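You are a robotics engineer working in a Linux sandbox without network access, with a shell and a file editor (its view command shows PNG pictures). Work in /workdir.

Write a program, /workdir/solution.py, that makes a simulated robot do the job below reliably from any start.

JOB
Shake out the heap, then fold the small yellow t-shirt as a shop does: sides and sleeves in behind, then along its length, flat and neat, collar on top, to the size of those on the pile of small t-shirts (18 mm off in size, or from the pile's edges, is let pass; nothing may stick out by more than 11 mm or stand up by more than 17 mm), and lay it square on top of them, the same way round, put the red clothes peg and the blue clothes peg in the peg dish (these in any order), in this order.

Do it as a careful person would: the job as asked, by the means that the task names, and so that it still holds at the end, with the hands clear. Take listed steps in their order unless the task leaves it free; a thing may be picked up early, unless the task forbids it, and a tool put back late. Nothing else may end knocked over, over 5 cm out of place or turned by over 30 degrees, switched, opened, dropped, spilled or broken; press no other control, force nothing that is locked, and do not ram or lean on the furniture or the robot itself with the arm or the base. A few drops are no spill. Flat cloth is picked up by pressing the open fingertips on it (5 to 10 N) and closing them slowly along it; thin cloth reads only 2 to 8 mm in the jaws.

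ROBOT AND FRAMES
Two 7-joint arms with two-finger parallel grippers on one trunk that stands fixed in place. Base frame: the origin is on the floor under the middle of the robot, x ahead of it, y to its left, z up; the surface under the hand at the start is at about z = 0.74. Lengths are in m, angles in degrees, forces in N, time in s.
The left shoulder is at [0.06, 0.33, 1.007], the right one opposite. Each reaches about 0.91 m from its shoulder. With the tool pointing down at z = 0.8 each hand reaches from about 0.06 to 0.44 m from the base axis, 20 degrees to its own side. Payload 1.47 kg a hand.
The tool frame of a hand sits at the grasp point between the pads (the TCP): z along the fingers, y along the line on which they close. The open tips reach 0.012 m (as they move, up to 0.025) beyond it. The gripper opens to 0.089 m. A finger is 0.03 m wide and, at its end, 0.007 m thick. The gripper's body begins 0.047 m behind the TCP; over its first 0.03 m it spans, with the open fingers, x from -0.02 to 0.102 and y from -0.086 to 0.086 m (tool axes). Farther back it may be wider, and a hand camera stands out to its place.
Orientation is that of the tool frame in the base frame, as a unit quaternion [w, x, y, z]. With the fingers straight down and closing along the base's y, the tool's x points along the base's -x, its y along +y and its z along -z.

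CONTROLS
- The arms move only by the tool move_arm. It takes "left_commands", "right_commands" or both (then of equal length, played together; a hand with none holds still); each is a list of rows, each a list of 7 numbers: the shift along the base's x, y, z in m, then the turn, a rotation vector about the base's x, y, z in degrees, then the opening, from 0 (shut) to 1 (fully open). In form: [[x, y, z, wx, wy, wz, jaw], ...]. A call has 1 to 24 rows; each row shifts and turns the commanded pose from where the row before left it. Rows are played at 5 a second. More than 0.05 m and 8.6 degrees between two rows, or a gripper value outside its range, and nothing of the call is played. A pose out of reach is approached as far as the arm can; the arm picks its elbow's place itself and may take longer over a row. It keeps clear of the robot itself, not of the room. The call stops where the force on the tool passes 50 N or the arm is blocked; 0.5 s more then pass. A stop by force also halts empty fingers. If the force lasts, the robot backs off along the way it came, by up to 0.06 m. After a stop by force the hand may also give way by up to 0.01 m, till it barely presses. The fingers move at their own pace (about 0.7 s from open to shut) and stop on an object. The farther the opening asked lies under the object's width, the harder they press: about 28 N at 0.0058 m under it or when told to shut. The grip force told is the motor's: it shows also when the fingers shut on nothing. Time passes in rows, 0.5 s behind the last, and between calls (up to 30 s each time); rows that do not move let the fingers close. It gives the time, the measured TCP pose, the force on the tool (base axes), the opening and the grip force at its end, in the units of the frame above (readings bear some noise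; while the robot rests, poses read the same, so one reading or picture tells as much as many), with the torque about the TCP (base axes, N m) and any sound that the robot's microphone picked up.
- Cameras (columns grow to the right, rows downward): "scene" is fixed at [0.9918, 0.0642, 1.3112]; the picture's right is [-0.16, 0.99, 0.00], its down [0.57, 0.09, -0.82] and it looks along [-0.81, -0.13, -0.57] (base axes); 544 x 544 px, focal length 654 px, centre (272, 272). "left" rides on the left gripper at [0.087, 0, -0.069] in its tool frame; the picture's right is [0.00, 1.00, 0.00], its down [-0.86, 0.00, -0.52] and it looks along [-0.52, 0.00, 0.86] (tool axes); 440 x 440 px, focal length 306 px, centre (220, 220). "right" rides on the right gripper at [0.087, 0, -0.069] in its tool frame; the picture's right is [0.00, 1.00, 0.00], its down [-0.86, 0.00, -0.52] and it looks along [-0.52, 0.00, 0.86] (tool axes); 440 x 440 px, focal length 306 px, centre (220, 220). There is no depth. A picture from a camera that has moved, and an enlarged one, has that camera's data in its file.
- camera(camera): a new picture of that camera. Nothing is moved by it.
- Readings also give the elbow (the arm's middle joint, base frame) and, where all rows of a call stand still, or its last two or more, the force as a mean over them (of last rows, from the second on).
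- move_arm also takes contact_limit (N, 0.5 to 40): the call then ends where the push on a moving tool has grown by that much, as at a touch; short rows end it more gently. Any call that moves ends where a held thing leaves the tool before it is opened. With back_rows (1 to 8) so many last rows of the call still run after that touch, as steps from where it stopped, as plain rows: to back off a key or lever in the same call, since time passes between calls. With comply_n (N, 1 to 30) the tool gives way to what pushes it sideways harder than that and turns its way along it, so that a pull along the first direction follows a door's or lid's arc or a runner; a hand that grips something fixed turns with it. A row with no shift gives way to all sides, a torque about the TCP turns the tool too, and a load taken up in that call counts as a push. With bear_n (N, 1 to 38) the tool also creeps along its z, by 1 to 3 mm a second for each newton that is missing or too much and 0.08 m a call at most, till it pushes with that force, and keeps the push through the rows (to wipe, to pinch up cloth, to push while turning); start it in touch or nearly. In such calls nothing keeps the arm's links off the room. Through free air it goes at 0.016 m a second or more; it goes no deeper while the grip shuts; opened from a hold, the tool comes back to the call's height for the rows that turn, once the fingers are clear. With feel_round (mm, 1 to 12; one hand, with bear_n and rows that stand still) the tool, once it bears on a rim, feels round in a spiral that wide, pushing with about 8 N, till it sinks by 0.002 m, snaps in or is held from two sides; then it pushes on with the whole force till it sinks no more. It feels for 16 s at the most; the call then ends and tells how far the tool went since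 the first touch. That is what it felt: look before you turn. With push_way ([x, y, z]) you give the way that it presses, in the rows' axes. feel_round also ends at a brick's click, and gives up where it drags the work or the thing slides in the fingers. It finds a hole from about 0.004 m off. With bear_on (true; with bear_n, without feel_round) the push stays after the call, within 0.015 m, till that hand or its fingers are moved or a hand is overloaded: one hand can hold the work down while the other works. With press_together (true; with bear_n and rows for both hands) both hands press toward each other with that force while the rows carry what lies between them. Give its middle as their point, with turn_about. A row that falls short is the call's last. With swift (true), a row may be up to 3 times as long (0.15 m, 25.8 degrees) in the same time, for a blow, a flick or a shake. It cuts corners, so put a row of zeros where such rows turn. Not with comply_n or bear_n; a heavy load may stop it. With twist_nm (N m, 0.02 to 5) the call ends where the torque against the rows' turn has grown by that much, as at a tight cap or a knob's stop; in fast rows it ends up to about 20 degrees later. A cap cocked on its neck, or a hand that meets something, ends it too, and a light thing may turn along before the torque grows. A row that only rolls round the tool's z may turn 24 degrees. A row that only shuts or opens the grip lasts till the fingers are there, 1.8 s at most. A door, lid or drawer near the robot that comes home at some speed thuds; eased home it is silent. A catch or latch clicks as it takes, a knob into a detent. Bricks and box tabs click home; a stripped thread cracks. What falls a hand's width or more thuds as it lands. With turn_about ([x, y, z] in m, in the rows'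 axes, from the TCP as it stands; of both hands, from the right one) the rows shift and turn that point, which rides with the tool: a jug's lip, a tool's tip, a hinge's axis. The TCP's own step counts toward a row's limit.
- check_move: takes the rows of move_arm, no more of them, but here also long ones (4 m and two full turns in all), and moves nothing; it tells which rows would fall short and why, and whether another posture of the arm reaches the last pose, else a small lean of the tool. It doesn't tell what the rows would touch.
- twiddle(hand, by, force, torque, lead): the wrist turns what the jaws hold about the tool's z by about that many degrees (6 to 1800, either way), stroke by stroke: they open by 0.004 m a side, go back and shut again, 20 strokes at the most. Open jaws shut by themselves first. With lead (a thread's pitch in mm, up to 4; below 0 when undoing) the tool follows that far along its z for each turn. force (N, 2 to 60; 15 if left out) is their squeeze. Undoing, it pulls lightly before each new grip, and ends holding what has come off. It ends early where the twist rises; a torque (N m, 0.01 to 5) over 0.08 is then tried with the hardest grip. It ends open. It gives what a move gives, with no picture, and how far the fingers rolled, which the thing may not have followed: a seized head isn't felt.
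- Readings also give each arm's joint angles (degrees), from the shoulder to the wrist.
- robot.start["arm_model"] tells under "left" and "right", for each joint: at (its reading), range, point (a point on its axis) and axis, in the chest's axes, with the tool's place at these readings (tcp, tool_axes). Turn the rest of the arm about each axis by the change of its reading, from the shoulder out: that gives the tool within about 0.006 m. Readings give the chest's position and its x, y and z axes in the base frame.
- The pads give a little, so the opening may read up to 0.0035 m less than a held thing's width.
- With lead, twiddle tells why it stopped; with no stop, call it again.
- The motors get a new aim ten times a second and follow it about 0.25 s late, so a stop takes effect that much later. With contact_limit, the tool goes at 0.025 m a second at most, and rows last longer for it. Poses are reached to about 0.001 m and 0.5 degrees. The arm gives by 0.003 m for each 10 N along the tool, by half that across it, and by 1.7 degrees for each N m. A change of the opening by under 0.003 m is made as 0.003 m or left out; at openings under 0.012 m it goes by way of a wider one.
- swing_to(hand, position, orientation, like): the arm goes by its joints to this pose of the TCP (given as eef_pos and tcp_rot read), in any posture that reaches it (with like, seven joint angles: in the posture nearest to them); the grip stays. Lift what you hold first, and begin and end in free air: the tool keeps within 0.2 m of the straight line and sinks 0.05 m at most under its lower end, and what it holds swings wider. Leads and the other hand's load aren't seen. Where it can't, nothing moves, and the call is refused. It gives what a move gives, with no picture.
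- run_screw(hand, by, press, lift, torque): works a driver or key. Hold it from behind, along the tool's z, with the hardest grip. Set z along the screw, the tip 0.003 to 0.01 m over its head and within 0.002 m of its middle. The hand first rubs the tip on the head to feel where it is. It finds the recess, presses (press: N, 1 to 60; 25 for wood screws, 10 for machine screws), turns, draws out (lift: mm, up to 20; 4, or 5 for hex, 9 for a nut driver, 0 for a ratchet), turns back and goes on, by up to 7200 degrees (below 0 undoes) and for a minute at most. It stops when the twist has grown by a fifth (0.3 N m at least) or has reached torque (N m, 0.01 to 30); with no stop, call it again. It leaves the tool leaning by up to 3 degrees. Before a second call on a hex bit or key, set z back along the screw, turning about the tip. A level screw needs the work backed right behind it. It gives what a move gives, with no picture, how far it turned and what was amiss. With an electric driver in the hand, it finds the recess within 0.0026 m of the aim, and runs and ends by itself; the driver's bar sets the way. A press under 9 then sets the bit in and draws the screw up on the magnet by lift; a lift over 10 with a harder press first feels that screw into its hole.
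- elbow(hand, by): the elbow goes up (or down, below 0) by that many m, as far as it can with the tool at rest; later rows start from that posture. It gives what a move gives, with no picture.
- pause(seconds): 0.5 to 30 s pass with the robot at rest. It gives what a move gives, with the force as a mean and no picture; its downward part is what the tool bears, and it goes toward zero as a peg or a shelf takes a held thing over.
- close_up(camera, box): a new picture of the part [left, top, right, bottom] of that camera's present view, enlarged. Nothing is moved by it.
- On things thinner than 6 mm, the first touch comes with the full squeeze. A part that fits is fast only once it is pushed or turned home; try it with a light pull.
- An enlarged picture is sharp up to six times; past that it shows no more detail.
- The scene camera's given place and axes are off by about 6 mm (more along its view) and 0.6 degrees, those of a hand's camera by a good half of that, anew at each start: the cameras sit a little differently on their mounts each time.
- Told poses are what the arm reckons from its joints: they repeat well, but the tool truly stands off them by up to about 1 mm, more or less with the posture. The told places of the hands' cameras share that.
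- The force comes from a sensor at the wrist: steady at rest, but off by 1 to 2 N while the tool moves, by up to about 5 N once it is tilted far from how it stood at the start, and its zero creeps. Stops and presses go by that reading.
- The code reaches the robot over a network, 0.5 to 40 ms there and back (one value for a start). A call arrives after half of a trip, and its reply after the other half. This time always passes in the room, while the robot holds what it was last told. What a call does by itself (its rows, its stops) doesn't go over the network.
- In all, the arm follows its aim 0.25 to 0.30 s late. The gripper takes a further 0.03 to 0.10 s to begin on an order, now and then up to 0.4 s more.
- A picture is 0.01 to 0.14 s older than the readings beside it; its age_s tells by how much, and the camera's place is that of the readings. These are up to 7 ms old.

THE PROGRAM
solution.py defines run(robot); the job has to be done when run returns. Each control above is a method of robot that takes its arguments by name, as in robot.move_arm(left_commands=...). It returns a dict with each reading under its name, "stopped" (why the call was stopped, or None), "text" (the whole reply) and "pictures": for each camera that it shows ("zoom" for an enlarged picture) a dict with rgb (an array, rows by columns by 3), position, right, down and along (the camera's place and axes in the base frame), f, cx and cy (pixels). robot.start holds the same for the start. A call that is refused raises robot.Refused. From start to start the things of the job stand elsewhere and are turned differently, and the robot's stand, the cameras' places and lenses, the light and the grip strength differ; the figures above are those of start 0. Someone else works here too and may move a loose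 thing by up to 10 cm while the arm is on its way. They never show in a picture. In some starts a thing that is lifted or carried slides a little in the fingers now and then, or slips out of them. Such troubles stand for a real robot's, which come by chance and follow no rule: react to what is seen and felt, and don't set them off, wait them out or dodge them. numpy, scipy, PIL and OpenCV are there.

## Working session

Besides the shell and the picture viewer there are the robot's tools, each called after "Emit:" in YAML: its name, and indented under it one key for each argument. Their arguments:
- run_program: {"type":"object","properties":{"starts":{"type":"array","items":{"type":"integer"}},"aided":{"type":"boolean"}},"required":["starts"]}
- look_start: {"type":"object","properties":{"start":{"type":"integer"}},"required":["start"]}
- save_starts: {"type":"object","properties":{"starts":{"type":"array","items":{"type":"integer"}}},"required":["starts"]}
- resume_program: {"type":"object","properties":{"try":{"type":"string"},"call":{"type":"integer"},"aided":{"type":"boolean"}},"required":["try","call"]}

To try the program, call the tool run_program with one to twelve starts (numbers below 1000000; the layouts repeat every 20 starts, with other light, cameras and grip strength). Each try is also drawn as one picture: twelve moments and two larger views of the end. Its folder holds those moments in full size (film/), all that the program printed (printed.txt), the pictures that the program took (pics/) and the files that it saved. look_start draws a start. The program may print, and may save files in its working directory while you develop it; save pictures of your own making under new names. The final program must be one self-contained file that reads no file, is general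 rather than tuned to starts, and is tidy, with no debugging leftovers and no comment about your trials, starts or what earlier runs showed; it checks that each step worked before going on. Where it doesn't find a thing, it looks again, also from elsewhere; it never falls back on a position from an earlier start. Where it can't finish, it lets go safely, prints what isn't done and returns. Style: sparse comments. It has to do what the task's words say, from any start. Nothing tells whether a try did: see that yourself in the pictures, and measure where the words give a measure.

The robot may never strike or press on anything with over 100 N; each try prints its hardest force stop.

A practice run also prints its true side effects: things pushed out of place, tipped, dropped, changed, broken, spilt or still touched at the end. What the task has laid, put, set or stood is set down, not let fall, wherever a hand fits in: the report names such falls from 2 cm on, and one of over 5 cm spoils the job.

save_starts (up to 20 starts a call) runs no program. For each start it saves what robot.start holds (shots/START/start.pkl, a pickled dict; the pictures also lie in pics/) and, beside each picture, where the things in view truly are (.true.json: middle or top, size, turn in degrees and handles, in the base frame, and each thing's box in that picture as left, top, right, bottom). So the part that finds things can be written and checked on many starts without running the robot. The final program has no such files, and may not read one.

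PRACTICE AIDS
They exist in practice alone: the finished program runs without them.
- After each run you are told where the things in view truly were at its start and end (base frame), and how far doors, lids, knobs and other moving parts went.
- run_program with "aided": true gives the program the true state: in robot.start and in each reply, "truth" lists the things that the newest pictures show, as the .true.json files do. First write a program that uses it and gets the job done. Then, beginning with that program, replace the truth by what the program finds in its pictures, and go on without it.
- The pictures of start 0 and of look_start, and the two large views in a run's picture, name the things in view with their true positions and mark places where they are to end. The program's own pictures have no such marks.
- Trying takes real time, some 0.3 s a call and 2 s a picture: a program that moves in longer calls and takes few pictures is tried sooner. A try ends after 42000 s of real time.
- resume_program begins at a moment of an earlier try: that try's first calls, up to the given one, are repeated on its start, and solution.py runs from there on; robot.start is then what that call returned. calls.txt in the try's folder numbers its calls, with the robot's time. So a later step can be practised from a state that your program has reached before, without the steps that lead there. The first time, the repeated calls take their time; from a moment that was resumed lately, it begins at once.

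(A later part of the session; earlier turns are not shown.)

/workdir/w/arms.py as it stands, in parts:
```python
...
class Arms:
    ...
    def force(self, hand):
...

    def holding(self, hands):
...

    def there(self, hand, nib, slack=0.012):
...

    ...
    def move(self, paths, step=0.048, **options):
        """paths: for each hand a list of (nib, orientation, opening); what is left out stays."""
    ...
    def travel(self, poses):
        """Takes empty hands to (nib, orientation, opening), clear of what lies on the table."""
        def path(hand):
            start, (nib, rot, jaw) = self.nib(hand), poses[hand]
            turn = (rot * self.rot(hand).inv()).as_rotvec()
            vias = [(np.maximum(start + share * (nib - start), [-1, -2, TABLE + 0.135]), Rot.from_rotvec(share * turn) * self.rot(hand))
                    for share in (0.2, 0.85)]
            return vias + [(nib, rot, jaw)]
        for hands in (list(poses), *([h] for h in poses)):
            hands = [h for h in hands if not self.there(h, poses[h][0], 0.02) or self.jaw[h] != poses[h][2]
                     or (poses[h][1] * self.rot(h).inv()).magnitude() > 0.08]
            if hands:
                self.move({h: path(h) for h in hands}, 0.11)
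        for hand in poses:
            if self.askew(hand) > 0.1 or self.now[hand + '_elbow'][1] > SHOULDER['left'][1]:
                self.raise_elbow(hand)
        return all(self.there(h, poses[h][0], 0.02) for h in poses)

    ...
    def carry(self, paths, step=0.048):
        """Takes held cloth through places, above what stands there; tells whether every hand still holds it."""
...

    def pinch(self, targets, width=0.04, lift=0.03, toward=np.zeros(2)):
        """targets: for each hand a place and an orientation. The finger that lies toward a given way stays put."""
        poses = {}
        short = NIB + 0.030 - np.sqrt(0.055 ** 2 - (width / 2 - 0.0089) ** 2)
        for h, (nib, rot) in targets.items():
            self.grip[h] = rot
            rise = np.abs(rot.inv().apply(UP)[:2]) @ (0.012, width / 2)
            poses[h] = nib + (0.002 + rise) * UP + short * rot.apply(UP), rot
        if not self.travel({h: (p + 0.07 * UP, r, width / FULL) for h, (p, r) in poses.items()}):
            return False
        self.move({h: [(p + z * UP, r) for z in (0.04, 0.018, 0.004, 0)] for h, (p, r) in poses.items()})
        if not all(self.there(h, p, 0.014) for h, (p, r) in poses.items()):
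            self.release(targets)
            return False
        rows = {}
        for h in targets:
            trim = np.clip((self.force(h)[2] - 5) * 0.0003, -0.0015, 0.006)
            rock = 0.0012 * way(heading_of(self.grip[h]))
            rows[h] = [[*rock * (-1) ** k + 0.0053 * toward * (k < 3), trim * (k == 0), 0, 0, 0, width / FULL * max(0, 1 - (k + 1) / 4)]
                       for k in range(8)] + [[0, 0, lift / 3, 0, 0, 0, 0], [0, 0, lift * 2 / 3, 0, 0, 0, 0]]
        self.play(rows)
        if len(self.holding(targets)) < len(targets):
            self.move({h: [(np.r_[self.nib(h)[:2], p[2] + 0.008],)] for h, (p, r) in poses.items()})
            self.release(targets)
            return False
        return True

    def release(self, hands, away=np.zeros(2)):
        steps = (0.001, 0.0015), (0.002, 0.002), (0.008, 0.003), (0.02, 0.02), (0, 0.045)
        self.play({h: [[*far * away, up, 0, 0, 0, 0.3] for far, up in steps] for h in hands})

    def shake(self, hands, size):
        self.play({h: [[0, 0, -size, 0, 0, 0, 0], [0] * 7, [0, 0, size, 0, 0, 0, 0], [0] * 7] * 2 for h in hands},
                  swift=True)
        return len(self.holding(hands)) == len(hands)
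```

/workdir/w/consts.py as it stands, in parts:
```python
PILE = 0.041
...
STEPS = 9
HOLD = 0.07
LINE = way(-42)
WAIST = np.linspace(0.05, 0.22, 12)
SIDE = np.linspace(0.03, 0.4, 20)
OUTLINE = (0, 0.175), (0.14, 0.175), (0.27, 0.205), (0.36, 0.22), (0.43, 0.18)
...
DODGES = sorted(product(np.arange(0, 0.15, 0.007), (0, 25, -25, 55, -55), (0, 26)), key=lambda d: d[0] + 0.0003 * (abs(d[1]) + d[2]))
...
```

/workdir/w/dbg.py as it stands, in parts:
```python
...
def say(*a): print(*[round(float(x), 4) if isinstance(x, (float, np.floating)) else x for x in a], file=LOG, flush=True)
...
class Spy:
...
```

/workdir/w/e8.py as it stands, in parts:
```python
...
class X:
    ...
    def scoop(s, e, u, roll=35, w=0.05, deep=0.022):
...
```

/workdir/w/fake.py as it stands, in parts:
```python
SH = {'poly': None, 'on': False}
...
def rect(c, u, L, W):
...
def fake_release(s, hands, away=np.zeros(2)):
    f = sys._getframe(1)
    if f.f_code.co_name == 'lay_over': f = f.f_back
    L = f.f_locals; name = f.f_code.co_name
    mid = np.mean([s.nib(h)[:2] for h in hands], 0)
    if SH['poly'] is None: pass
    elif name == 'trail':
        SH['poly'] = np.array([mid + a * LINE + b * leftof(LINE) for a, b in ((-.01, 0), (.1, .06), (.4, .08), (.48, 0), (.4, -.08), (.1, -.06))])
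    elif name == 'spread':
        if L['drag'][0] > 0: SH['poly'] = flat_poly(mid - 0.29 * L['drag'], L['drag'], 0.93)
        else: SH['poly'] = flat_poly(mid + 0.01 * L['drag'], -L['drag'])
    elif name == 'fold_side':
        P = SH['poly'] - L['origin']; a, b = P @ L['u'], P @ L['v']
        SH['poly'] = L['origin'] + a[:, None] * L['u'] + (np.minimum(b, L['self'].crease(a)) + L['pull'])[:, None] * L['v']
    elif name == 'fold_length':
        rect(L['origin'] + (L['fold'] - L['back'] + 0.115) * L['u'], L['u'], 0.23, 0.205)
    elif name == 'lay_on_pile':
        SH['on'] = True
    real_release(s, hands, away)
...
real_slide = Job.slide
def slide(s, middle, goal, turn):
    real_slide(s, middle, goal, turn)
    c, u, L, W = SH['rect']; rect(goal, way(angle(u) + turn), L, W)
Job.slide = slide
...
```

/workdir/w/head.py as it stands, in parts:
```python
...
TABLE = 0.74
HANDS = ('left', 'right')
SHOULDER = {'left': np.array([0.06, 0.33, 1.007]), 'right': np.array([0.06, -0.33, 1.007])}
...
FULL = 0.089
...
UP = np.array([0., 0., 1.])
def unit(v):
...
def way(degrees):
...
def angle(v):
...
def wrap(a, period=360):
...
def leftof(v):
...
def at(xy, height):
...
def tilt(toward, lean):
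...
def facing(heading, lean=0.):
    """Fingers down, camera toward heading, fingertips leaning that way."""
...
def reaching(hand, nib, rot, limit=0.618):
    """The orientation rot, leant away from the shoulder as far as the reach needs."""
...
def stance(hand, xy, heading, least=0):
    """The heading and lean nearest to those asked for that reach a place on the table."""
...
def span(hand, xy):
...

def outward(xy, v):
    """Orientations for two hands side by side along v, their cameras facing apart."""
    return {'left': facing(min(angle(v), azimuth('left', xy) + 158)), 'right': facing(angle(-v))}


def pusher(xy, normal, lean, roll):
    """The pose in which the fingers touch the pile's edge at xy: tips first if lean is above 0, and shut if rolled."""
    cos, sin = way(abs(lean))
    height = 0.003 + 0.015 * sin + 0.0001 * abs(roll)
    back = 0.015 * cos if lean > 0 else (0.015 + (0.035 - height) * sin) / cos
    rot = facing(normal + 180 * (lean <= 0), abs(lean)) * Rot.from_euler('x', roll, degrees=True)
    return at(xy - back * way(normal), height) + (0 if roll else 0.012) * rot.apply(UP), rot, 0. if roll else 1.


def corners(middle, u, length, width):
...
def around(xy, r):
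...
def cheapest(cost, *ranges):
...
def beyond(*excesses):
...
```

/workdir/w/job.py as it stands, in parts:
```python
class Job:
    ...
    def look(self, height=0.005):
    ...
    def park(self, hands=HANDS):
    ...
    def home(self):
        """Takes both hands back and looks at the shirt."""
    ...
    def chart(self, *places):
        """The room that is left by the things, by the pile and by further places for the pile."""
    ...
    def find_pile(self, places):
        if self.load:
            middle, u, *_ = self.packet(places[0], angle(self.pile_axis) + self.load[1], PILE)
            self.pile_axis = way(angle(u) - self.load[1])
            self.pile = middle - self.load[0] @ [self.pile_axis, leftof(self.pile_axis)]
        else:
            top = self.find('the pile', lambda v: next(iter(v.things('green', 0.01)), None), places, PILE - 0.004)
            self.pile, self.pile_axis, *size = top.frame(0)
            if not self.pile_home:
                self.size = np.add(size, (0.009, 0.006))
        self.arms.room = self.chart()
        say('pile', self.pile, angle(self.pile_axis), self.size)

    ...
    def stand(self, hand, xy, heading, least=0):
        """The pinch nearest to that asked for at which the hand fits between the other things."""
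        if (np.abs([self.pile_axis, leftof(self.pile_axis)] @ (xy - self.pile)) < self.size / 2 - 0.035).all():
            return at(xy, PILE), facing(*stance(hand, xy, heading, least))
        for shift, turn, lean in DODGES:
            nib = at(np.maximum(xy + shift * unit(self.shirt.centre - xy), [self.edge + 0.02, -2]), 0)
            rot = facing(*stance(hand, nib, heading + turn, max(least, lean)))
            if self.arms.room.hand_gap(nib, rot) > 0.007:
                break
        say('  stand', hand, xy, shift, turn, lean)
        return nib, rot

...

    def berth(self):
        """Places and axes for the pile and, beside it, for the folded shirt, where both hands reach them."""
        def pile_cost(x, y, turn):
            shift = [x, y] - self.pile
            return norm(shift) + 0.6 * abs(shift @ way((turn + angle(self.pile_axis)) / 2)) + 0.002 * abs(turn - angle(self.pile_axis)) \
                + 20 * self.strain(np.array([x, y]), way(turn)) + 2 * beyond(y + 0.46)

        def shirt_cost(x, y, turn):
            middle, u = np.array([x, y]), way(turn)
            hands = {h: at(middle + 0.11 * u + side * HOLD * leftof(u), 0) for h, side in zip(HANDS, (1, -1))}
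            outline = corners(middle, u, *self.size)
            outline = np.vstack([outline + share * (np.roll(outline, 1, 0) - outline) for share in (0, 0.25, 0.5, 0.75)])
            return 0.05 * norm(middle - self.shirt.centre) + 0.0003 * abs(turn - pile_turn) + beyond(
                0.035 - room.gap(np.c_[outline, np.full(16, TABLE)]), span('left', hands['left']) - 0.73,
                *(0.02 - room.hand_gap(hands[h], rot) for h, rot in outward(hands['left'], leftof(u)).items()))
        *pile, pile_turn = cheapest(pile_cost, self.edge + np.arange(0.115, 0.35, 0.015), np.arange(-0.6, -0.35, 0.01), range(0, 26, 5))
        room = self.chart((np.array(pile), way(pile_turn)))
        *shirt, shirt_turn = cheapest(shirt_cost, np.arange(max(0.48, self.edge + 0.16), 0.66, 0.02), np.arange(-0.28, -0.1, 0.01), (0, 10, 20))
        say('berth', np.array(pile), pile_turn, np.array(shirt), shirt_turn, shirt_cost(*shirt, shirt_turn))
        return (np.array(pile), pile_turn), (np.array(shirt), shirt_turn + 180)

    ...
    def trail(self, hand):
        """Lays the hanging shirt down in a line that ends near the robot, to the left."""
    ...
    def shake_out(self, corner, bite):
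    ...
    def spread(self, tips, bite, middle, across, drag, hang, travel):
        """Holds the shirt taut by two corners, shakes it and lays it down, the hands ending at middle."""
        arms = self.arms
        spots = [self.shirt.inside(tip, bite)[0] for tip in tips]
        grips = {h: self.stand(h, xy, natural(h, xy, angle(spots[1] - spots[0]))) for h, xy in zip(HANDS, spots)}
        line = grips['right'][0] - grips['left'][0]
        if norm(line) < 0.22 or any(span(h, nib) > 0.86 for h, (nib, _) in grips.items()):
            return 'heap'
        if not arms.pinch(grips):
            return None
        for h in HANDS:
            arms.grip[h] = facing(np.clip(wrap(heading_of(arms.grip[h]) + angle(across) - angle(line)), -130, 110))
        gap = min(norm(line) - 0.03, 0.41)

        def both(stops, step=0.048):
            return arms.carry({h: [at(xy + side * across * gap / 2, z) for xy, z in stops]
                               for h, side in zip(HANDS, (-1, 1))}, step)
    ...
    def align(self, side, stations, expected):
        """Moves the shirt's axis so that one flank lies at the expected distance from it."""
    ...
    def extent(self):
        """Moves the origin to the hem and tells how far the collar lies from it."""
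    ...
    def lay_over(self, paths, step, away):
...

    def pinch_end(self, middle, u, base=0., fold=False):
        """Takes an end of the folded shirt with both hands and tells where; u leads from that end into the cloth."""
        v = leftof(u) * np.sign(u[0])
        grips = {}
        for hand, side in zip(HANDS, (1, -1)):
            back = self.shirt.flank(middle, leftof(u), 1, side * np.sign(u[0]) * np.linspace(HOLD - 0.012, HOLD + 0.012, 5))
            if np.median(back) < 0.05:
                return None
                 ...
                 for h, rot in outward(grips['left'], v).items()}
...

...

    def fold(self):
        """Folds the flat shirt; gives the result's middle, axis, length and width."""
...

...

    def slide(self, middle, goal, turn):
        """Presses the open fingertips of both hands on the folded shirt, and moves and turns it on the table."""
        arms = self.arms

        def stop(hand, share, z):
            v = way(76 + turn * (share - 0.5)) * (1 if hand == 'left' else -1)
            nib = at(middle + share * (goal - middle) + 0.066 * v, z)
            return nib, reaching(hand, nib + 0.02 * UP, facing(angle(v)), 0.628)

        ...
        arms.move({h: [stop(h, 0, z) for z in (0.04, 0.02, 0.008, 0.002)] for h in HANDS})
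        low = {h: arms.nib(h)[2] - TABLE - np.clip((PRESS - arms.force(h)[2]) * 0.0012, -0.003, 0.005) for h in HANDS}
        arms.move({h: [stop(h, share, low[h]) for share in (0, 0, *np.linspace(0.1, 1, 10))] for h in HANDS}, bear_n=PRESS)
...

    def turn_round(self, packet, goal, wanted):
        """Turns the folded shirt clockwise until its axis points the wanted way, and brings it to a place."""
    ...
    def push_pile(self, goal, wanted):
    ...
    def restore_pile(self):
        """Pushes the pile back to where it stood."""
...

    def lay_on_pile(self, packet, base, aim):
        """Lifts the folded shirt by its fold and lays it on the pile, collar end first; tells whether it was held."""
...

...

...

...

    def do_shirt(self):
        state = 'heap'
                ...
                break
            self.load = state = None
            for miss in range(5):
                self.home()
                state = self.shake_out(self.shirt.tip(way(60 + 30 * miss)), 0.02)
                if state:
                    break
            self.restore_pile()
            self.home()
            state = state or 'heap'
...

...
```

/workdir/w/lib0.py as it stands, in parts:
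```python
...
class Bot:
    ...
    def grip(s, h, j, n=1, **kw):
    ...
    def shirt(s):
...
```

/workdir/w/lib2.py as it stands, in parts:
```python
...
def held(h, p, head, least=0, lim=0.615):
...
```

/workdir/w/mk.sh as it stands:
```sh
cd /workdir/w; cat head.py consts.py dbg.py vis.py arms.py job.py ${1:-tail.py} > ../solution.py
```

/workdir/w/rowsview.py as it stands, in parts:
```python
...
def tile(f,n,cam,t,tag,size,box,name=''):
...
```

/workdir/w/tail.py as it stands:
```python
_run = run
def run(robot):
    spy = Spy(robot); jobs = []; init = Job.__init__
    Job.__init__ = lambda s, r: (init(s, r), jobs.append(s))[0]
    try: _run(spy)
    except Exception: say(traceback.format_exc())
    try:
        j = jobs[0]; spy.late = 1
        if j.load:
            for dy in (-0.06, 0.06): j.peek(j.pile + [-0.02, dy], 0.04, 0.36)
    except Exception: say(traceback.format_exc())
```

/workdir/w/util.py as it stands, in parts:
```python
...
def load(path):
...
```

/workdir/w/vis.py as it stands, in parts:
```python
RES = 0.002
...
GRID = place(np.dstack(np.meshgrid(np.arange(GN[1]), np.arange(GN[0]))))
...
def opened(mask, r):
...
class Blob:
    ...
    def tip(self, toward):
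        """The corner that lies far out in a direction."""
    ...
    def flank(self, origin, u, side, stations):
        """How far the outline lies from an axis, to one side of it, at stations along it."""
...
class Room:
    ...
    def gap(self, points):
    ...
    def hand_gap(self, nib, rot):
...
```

```bash
cd /workdir/w; cp job.py job_v2.py; cp arms.py arms_v2.py; cp head.py head_v2.py; python3 - <<'EOF'
import re
def sub(fn, old, new, count=1):
    s = open(fn).read()
    assert s.count(old) >= 1, (fn, old)
    assert count != 1 or s.count(old) == 1, (fn, old, s.count(old))
    open(fn, 'w').write(s.replace(old, new))
def cut(fn, start, end, new):
    s = open(fn).read(); i = s.index(start); j = s.index(end, i)
    open(fn, 'w').write(s[:i] + new + s[j:])

cut('head.py', 'def outward(', 'def pusher(', '''def abreast(u, roll=0.):
    """Orientations for two hands side by side that close along u, their tips leaning that way by roll."""
    return {hand: tilt(angle(u), roll) * facing(angle(u) - 90, lean) for hand, lean in zip(HANDS, (22, -4))}


def axes(u):
    return np.array([u, leftof(u)])


''')
sub('consts.py', 'HOLD = 0.07\n', 'HOLD = 0.07\nDEPTH = 0.03\nROLL = 22\n')
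sub('consts.py', 'SLACK =', 'HEM_ARC = (0, 0.035), (0.23, 0.165), (0.6, 0.19), (0.82, 0.125), (0.92, 0.075), (1, 0.024)\nSLACK =')

sub('arms.py', "self.now[hand + '_elbow'][1] > SHOULDER['left'][1]:", "self.now[hand + '_elbow'][1] > SHOULDER['left'][1] + 0.04:")
sub('arms.py', '''def pinch(self, targets, width=0.04, lift=0.03, toward=np.zeros(2)):
        """targets: for each hand a place and an orientation. The finger that lies toward a given way stays put."""
''', '''def pinch(self, targets, width=0.04, lift=0.03):
        """Picks up flat cloth; targets: for each hand a place and an orientation."""
        if not all(targets.values()):
            return False
''')
sub('arms.py', " + 0.0053 * toward * (k < 3), trim", ", trim")
cut('arms.py', '    def release(', '    def shake(', '''    def scoop(self, edges, u):
        """Slides a finger of each hand under an edge of folded cloth, along u; tells whether all layers are held."""
        rots = abreast(u, ROLL)
        self.grip.update(abreast(u))

        def stop(hand, deep, width, z):
            rise = np.abs(rots[hand].inv().apply(UP)[:2]) @ (0.013, width / 2 + 0.007)
            return at(edges[hand] + deep * u, rise + z), rots[hand], width / FULL

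        if not self.travel({h: stop(h, 0.012, 0.05, 0.07) for h in edges}):
            return False
        free = {h: self.force(h)[2] for h in edges}
        self.move({h: [stop(h, 0.012, 0.05, z) for z in (0.04, 0.018, 0.004, -0.001)] for h in edges})
        if all(self.there(h, stop(h, 0.012, 0.05, 0)[0], 0.008) for h in edges):
            low = {h: np.clip((self.force(h)[2] - free[h] - 3) * 0.0003, -0.002, 0.002) - 0.001 for h in edges}
            self.move({h: [stop(h, *stage, low[h]) for stage in np.linspace((0.012, 0.05), (DEPTH, 0.01), 7)]
                       + [(*stop(h, DEPTH, 0.01, low[h])[:2], 0.)] * 3 for h in edges})
            if all(self.now[h + '_width'] > THICK for h in edges):
                return True
        self.release(edges, -u)
        return False

    def release(self, hands, away=np.zeros(2)):
        def path(hand):
            nibs = [self.nib(hand) + [*far * away, up] for far, up in RETREAT]
            return [(nib, reaching(hand, nib, self.rot(hand), 0.624), 0.3) for nib in nibs]
        self.move({h: path(h) for h in hands})

''')
sub('consts.py', 'SLACK =', 'RETREAT = (0.001, 0.0015), (0.003, 0.0035), (0.011, 0.0065), (0.031, 0.027), (0.031, 0.07)\nTHICK = 0.0052\nSLACK =')

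sub('job.py', "self.size = np.add(size, (0.009, 0.006))", "self.size = np.add(size, (0.025, 0.016))")
sub('job.py', "self.load[0] @ [self.pile_axis, leftof(self.pile_axis)]", "self.load[0] @ axes(self.pile_axis)")
cut('job.py', "        if (np.abs([self.pile_axis, leftof(self.pile_axis)] @ (xy - self.pile))", "    def berth(", '''        frame = axes(self.pile_axis)
        inner = self.pile + np.clip(frame @ (xy - self.pile), 0.04 - self.size / 2, self.size / 2 - 0.04) @ frame
        if norm(inner - xy) < 0.07 and norm(self.shirt.points - inner, axis=1).min() < RES:
            return at(inner, PILE), facing(*stance(hand, inner, heading, least))
        for shift, turn, lean in DODGES:
            nib = at(np.maximum(xy + shift * unit(self.shirt.centre - xy), [self.edge + 0.02, -2]), 0)
            rot = facing(*stance(hand, nib, heading + turn, max(least, lean)))
            if self.arms.room.hand_gap(nib, rot) > 0.007:
                say('  stand', hand, xy, shift, turn, lean)
                return nib, rot

    def strain(self, middle, u):
        """By how much a pile at that place is out of reach of two hands that lay the shirt on it."""
        left = middle + HOLD * leftof(u)
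        return beyond(span('left', left + 0.11 * u) - 0.84, span('left', left - 0.14 * u) - 0.865,
                      0.32 - span('right', middle - HOLD * leftof(u) - 0.14 * u))

''')
cut('job.py', "            hands = {h: at(middle + 0.11 * u", "        say('berth'", '''            hands = {h: at(middle - 0.11 * u + side * HOLD * leftof(u), 0.015) for h, side in zip(HANDS, (1, -1))}
            outline = corners(middle, u, *self.size)
            outline = np.vstack([outline + share * (np.roll(outline, 1, 0) - outline) for share in (0, 0.25, 0.5, 0.75)])
            return 0.05 * norm(middle - self.shirt.centre) + 0.0003 * abs(turn - pile_turn) + beyond(
                0.03 - room.gap(np.c_[outline, np.full(16, TABLE)]), span('left', middle + 0.066 * way(32)) - 0.775,
                0.43 - span('right', hands['right']), *(0.012 - room.hand_gap(hands[h], rot) for h, rot in abreast(u, ROLL).items()))
        *pile, pile_turn = cheapest(pile_cost, self.edge + np.arange(0.115, 0.35, 0.015), np.arange(-0.6, -0.35, 0.01), range(0, 31, 5))
        room = self.chart((np.array(pile), way(pile_turn)))
        *shirt, shirt_turn = cheapest(shirt_cost, np.arange(max(0.52, self.edge + 0.16), 0.7, 0.015), np.arange(-0.28, -0.1, 0.01), (0, 10, 20, 30))
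''')
sub('job.py', '''        line = grips['right'][0] - grips['left'][0]
        if norm(line) < 0.22 or any(span(h, nib) > 0.86 for h, (nib, _) in grips.items()):
            return 'heap'
''', '''        if not all(grip and span(h, grip[0]) < 0.86 for h, grip in grips.items()):
            return 'heap'
        line = grips['right'][0] - grips['left'][0]
        if norm(line) < 0.22:
            return 'heap'
''')
cut('job.py', "    def pinch_end(", "    def fold(self)", '''    def end_of(self, middle, u):
        """For each hand a place on an end of the folded shirt; u leads from that end into the cloth."""
        places = {}
        for hand, side in zip(HANDS, (1, -1)):
            back = np.median(self.shirt.flank(middle, leftof(u), 1, side * np.linspace(HOLD - 0.012, HOLD + 0.012, 5)))
            if back < 0.05:
                return None
            places[hand] = middle + side * HOLD * leftof(u) - back * u
        return places

    def hem_over(self, hem, length):
        """Draws the held hem back until the collar is within reach, and lays it on the collar."""
        arms, u = self.arms, self.axis
        skew = {h: (xy - self.origin) @ u for h, xy in hem.items()}
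        back = next((b for b in np.arange(0.02, 0.15, 0.005) if span('left', hem['left'] + (length - 0.036 - b) * u) < 0.835), 0.15)
        collar = length - 0.018 - back

        def paths(stops):
            return {h: [at(xy + ((1 - share) * (0.012 - back) + share * (collar - 0.018 - 2 * skew[h])) * u, z) for share, z in stops]
                    for h, xy in hem.items()}

        if arms.carry(paths(HEM_ARC[:1]), 0.035) and arms.carry(paths(HEM_ARC[1:4]), 0.04):
            spots = (GRID[opened(self.look().yellow, 0.004) > 0] - hem['right']) @ axes(u).T
            seen = spots[np.abs(spots[:, 1]) < 0.035, 0].max(initial=0) + skew['right']
            say('  back', back, 'collar', collar, 'seen', seen, 'skew', skew)
            collar = seen if abs(seen - collar) < 0.04 else collar
        self.lay_over(paths(HEM_ARC[4:]), 0.03, u)

    def fold_length(self):
        for attempt in range(4):
            sides = [self.shirt.flank(self.origin, self.axis, side, SIDE) for side in (1, -1)]
            self.align(1, SIDE, np.mean(sides, 0))
            length, u = self.extent(), self.axis
            say('strip', self.origin, angle(u), length, np.sum(sides, 0))
            if length < 0.33 or attempt == 3:
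                return length < 0.33
            hem = self.end_of(self.origin + 0.1 * u, u)
            if hem and self.arms.pinch({h: (at(hem[h] + 0.012 * u, 0), rot) for h, rot in abreast(u).items()}, lift=0.015):
                self.hem_over(hem, length)
            self.home()

''')
sub('job.py', '''def slide(self, middle, goal, turn):
        """Presses the open fingertips of both hands on the folded shirt, and moves and turns it on the table."""''', '''def slide(self, middle, goal, turn, base=0.):
        """Presses the open fingertips of both hands on the folded shirt, and moves and turns it where it lies."""''')
sub('job.py', "+ 0.066 * v, z)", "+ 0.066 * v, base + z)")
sub('job.py', "low = {h: arms.nib(h)[2] - TABLE - np.clip", "low = {h: arms.nib(h)[2] - TABLE - base - np.clip")
cut('job.py', "    def lay_on_pile(", "    def do_shirt(", '''    def lay_on_pile(self, middle, u, length):
        """Lifts the held open end of the folded shirt and turns the shirt over onto the pile, fold first."""
        arms, ahead, drop = self.arms, self.pile_axis, length - DEPTH
        spots = {h: axes(u) @ (arms.nib(h)[:2] - middle) for h in HANDS}
        high = PILE + drop + 0.025
        lift = {h: [at(middle + (spot + [far, 0]) @ axes(u), z) for far, z in ((0.02, 0.07), (0.07, 0.16), (0.12, high))]
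                for h, spot in spots.items()}
        ends = {h: self.pile + spot * [-1, 1] @ axes(ahead) for h, spot in spots.items()}
        starts = {h: at(xy - (drop + 0.012) * ahead, high) for h, xy in ends.items()}
        arc = (drop - 0.008, drop - 0.005), (0.6 * drop, 0.7 * drop), (0.2 * drop, 0.33 * drop), (0.012, 0.035), (0, 0.016)
        if arms.carry(lift, 0.04):
            arms.grip.update(abreast(ahead))
            if arms.carry({h: [p + share * (lift[h][-1] - p) for share in (0.12, 0.03, 0)] for h, p in starts.items()}, 0.045) and \\
                    arms.carry({h: [at(xy - back * ahead, PILE + z) for back, z in arc] for h, xy in ends.items()}, 0.035):
                arms.release(HANDS, ahead)
                return True
        for hand in arms.holding(HANDS):
            self.park([h for h in HANDS if h != hand])
            self.trail(hand)
        return False

    def misfit(self):
        """Looks at the shirt on the pile; tells how far its edges lie beyond the pile's: near, right, far and left."""
        self.park(['left'])
        middle, u, *size = self.packet(self.pile, angle(self.pile_axis), PILE)
        self.load = axes(self.pile_axis) @ (middle - self.pile), wrap(angle(u) - angle(self.pile_axis))
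        spots = (self.shirt.edge - self.pile) @ axes(self.pile_axis).T
        edges = np.r_[-np.percentile(spots, 3, 0), np.percentile(spots, 97, 0)] - np.tile(self.size / 2, 2)
        say('RESULT', edges, self.load, np.array(size))
        return edges

    def stack(self, packet):
        """Brings the pile within reach of both hands and lays the shirt on it; gives the worst edge's error."""
        self.find_pile(around(self.pile, 0.2))
        berth, beside = self.berth()
        packet = self.turn_round(packet, *beside)
        for _ in range(6):
            if self.strain(self.pile, self.pile_axis) < 0.012 and self.pile[0] > self.edge + 0.08:
                break
            self.push_pile(*berth)
        for _ in range(4):
            middle, u, length, _ = packet = self.packet(packet[0], angle(packet[1]))
            edges = self.end_of(middle, -u)
            if edges and self.arms.scoop(edges, -u):
                break
            self.park(['left'])
        else:
            return np.inf
        if not self.lay_on_pile(middle, -u, length):
            return np.inf
        edges = self.misfit()
        for attempt in range(3):
            off, turn = (edges[2:] - edges[:2]) / 2 @ axes(self.pile_axis), self.load[1]
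            if norm(off) < 0.006 + 0.002 * attempt and abs(turn) < 3 + attempt or norm(off) > 0.06:
                break
            self.slide(self.pile + off, self.pile, -turn, PILE)
            edges = self.misfit()
        return np.abs(edges).max()

''')
cut('job.py', "            self.load = state = None\n", "            self.restore_pile()\n            self.home()", '''            for miss in range(5):
                self.home()
                state = self.shake_out(self.shirt.tip(way(60 + 30 * miss)), 0.02)
                if state:
                    self.load = None
                    break
''')
EOF
grep -n 'outward\|pinch_end' *.py | grep -v '_v[12]\|_old'; sed -n '/def do_shirt/,/# Pegs/p' job.py
```

```text
vis.py:52:        """How sharply the outline turns outward at each of its points, seen over a length r."""
vis.py:58:        """A place just inside the outline near xy, and the way that leads outward from it."""
    def do_shirt(self):
        state = 'heap'
        for tries_left in (2, 1, 0):
            self.flatten(state)
            packet, worst = self.fold(), np.inf
            if packet and np.abs(packet[2:] - self.size).max() < (0.022 if tries_left else 0.06):
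                worst = self.stack(packet)
            if worst < 0.02 or not tries_left:
                break
            for miss in range(5):
                self.home()
                state = self.shake_out(self.shirt.tip(way(60 + 30 * miss)), 0.02)
                if state:
                    self.load = None
                    break
            self.restore_pile()
            self.home()
            state = state or 'heap'
        if worst >= 0.02:
            raise Unfinished('the t-shirt does not lie neatly folded on the pile')

    # Pegs
```

```bash
cd /workdir/w; python3 - <<'EOF'
def sub(fn, old, new):
    s = open(fn).read(); assert s.count(old) == 1, (fn, old); open(fn, 'w').write(s.replace(old, new))
sub('fake.py', """    elif name == 'fold_length':
        rect(L['origin'] + (L['fold'] - L['back'] + 0.115) * L['u'], L['u'], 0.23, 0.205)
""", """    elif name == 'hem_over':
        rect(L['self'].origin + (L['collar'] - 0.122) * L['u'], L['u'], 0.245, 0.21)
""")
sub('fake.py', """def slide(s, middle, goal, turn):
    real_slide(s, middle, goal, turn)
""", """THICK = -1
def slide(s, middle, goal, turn, base=0.):
    real_slide(s, middle, goal, turn, base)
""")
open('short.py', 'w').write('''
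def short_shirt(s):
    s.origin, s.axis = s.base - 0.025 * s.bearing + 0.01 * leftof(s.bearing), way(angle(s.bearing) - 4)
    SH['poly'] = corners(s.origin + 0.243 * s.axis, s.axis, 0.487, 0.21)
    s.home()
    s.fold_length()
    s.stack(s.packet(s.shirt.centre, angle(s.axis)))
    s.slide(s.pile + 0.01, s.pile, 3, PILE)
Job.do_shirt = short_shirt
Job.do_pegs = lambda s: None
''')
open('var.py', 'w').write('''
def variant(robot):
    global ROLL
    ROLL = (20, 30)[int(robot.start['left_eef_pos'][0] * 1e4) % 2]
    say('ROLL', ROLL)
''')
s = open('tail.py').read()
open('tail.py', 'w').write(s.replace("    spy = Spy(robot); jobs = []", "    if 'variant' in globals(): variant(robot)\n    spy = Spy(robot); jobs = []"))
EOF
cd /workdir; sh w/mk.sh "fake.py short.py var.py tail.py"; for i in 0 1 2 3 4 5 6 7 8 9 10 11 12 13 14 15 16 17 18 19; do (python3 w/mock3.py $i > /tmp/o$i.txt 2>&1 &) ; [ $((i%4)) = 3 ] && sleep 14; done; sleep 5; for i in 0 1 2 3 4 5 6 7 8 9 10 11 12 13 14 15 16 17 18 19; do echo $i $(cat /tmp/o$i.txt | tail -1) $(grep -h 'ROLL\|berth\|  back\|Trace\|Error' /tmp/m$i/log.txt | cut -c1-70) pushes $(grep -c '^push' /tmp/m$i/log.txt); done; nproc
```

```text
0 Done. ROLL 20 back 0.02 collar 0.4501 seen -0.0007 skew {'left': np.float64(-0.000 berth [ 0.495 -0.46 ] 30 [ 0.64 -0.14] 30 0.0023 pushes 3
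1 Done. ROLL 20 back 0.1 collar 0.3702 seen -0.0003 skew {'left': np.float64(-0.0004 berth [ 0.494 -0.46 ] 30 [ 0.64 -0.14] 30 0.0056 pushes 3
2 Done. ROLL 30 back 0.1 collar 0.3702 seen -0.0003 skew {'left': np.float64(-0.0004 berth [ 0.398 -0.51 ] 25 [ 0.58 -0.2 ] 20 0.0042 pushes 3
3 Done. ROLL 20 back 0.115 collar 0.3537 seen -0.0007 skew {'left': np.float64(-0.00 berth [ 0.488 -0.46 ] 30 [ 0.625 -0.17 ] 0 0.0145 pushes 3
4 Done. ROLL 30 back 0.1 collar 0.3702 seen -0.0003 skew {'left': np.float64(-0.0004 berth [ 0.496 -0.46 ] 30 [ 0.631 -0.13 ] 30 0.006 pushes 3
5 Done. ROLL 30 back 0.145 collar 0.3248 seen -0.0003 skew {'left': np.float64(-0.00 berth [ 0.519 -0.44 ] 30 [ 0.564 -0.15 ] 30 0.0262 pushes 3
6 Done. ROLL 30 back 0.13 collar 0.3392 seen -0.0009 skew {'left': np.float64(0.0007 berth [ 0.517 -0.44 ] 30 [ 0.577 -0.15 ] 10 0.0108 pushes 3
7 Done. ROLL 20 back 0.1 collar 0.3702 seen -0.0003 skew {'left': np.float64(-0.0004 berth [ 0.478 -0.47 ] 30 [ 0.625 -0.16 ] 30 0.0044 pushes 3
8 Done. ROLL 30 back 0.1 collar 0.3702 seen -0.0003 skew {'left': np.float64(-0.0004 berth [ 0.463 -0.46 ] 20 [ 0.58 -0.15] 20 0.005 pushes 3
9 Done. ROLL 30 back 0.14 collar 0.3298 seen -0.0003 skew {'left': np.float64(-0.000 berth [ 0.523 -0.44 ] 30 [ 0.598 -0.18 ] 0 0.027 pushes 3
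10 Done. ROLL 20 back 0.045 collar 0.4238 seen -0.0003 skew {'left': np.float64(-0.00 berth [ 0.483 -0.46 ] 25 [ 0.64 -0.14] 30 0.005 pushes 3
11 Done. ROLL 30 back 0.135 collar 0.3348 seen -0.0003 skew {'left': np.float64(-0.00 berth [ 0.519 -0.44 ] 30 [ 0.609 -0.16 ] 0 0.0186 pushes 3
12 Done. ROLL 30 back 0.13 collar 0.3392 seen -0.0009 skew {'left': np.float64(0.0007 berth [ 0.519 -0.44 ] 30 [ 0.579 -0.15 ] 10 0.0108 pushes 3
13 Done. ROLL 30 back 0.1 collar 0.3702 seen -0.0003 skew {'left': np.float64(-0.0004 berth [ 0.364 -0.52 ] 20 [ 0.58 -0.21] 20 0.0023 pushes 3
14 Done. ROLL 20 back 0.02 collar 0.4501 seen -0.0007 skew {'left': np.float64(-0.000 berth [ 0.457 -0.49 ] 30 [ 0.64 -0.14] 30 0.0023 pushes 10
15 Done. ROLL 30 back 0.1 collar 0.3702 seen -0.0003 skew {'left': np.float64(-0.0004 berth [ 0.501 -0.46 ] 30 [ 0.625 -0.12 ] 30 0.0064 pushes 3
16 Done. ROLL 20 back 0.135 collar 0.3342 seen -0.0009 skew {'left': np.float64(0.000 berth [ 0.523 -0.44 ] 30 [ 0.598 -0.16 ] 0 0.0175 pushes 3
17 Done. ROLL 30 back 0.02 collar 0.4504 seen -0.0013 skew {'left': np.float64(-0.000 berth [ 0.456 -0.49 ] 30 [ 0.64 -0.13] 30 0.0033 pushes 9
18 Done. ROLL 30 back 0.105 collar 0.3652 seen -0.0003 skew {'left': np.float64(-0.00 berth [ 0.5 -0.46] 30 [ 0.64 -0.13] 30 0.0066 pushes 3
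19 Done. ROLL 20 back 0.1 collar 0.3702 seen -0.0003 skew {'left': np.float64(-0.0004 berth [ 0.416 -0.49 ] 20 [ 0.61 -0.18] 20 0.0034 pushes 3
2
```

```bash
cd /workdir/w; python3 - <<'EOF'
def sub(fn, old, new):
    s = open(fn).read(); assert s.count(old) == 1, (fn, old); open(fn, 'w').write(s.replace(old, new))
sub('job.py', """            shift = [x, y] - self.pile
            return norm(shift) + 0.6 * abs(shift @ way((turn + angle(self.pile_axis)) / 2)) + 0.002 * abs(turn - angle(self.pile_axis)) \\
                + 20 * self.strain(np.array([x, y]), way(turn)) + 2 * beyond(y + 0.46)
""", """            shift, spin = [x, y] - self.pile, turn - angle(self.pile_axis)
            return norm(shift) + 0.6 * abs(shift @ way(turn - spin / 2)) + 0.002 * abs(spin) + 0.02 * beyond(abs(spin) - 170 * norm(shift)) \\
                + 20 * self.strain(np.array([x, y]), way(turn)) + 2 * beyond(y + 0.46)
""")
EOF
cd /workdir; sh w/mk.sh "fake.py short.py var.py tail.py"; cat > w/mall.sh <<'EOF'
cd /workdir; for i in "$@"; do echo $i; done | xargs -P 2 -I{} sh -c 'python3 w/mock3.py {} > /tmp/o{}.txt 2>&1'
for i in "$@"; do echo $i $(cat /tmp/o$i.txt | tail -1) $(grep -h 'berth\|Trace\|Error' /tmp/m$i/log.txt | cut -c1-70) pushes $(grep -c '^push' /tmp/m$i/log.txt); done
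EOF
sh w/mall.sh 0 2 8 10 13 14 17 19; grep -h '^push\|^pile' /tmp/m14/log.txt /tmp/m9/log.txt | cut -c1-200
```

```text
0 Done. berth [ 0.465 -0.46 ] 20 [ 0.64 -0.14] 20 0.0023 pushes 3
2 Done. berth [ 0.413 -0.48 ] 15 [ 0.61 -0.18] 10 0.0049 pushes 3
8 Done. berth [ 0.463 -0.46 ] 20 [ 0.58 -0.15] 20 0.005 pushes 3
10 Done. berth [ 0.483 -0.46 ] 25 [ 0.64 -0.14] 30 0.005 pushes 3
13 Done. berth [ 0.364 -0.52 ] 20 [ 0.58 -0.21] 20 0.0023 pushes 3
14 Done. berth [ 0.472 -0.41 ] 5 [ 0.64 -0.14] 0 0.0038 pushes 3
17 Done. berth [ 0.426 -0.46 ] 10 [ 0.64 -0.14] 10 0.003 pushes 3
19 Done. berth [ 0.416 -0.49 ] 20 [ 0.61 -0.18] 20 0.0034 pushes 3
pile [ 0.473 -0.537] -10.8673 [0.251 0.219]
pile [ 0.473 -0.537] -11.154 [0.251 0.219]
push (0, 0) (array([ 0.477, -0.649]), np.float64(78.8460301535141)) to [ 0.467 -0.41 ] 5.0
pile [ 0.467 -0.41 ] 4.9659 [0.251 0.219]
pile [ 0.467 -0.41 ] 4.9659 [0.251 0.219]
push (16, 0) (array([ 0.464, -0.301]), np.float64(274.96589371797376)) to [ 0.472 -0.512] -11.154
pile [ 0.472 -0.512] -11.2901 [0.251 0.219]
push (16, 0) (array([ 0.47, -0.4 ]), np.float64(258.7099226558498)) to [ 0.472 -0.537] -11.154
pile [ 0.472 -0.537] -11.1551 [0.251 0.219]
pile [ 0.609 -0.644] 13.0628 [0.251 0.219]
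pile [ 0.609 -0.644] 13.0891 [0.251 0.219]
push (0, 15) (array([ 0.642, -0.749]), np.float64(103.08907698738435)) to [ 0.528 -0.438] 30.0
pile [ 0.528 -0.438] 30.0032 [0.251 0.219]
pile [ 0.528 -0.438] 30.0032 [0.251 0.219]
push (16, 0) (array([ 0.482, -0.339]), np.float64(300.00319807075266)) to [ 0.6  -0.62] 13.0891
pile [ 0.6  -0.62] 13.1633 [0.251 0.219]
push (16, 0) (array([ 0.564, -0.516]), np.float64(283.16334666350275)) to [ 0.609 -0.644] 13.0891
pile [ 0.609 -0.644] 13.1826 [0.251 0.219]
```

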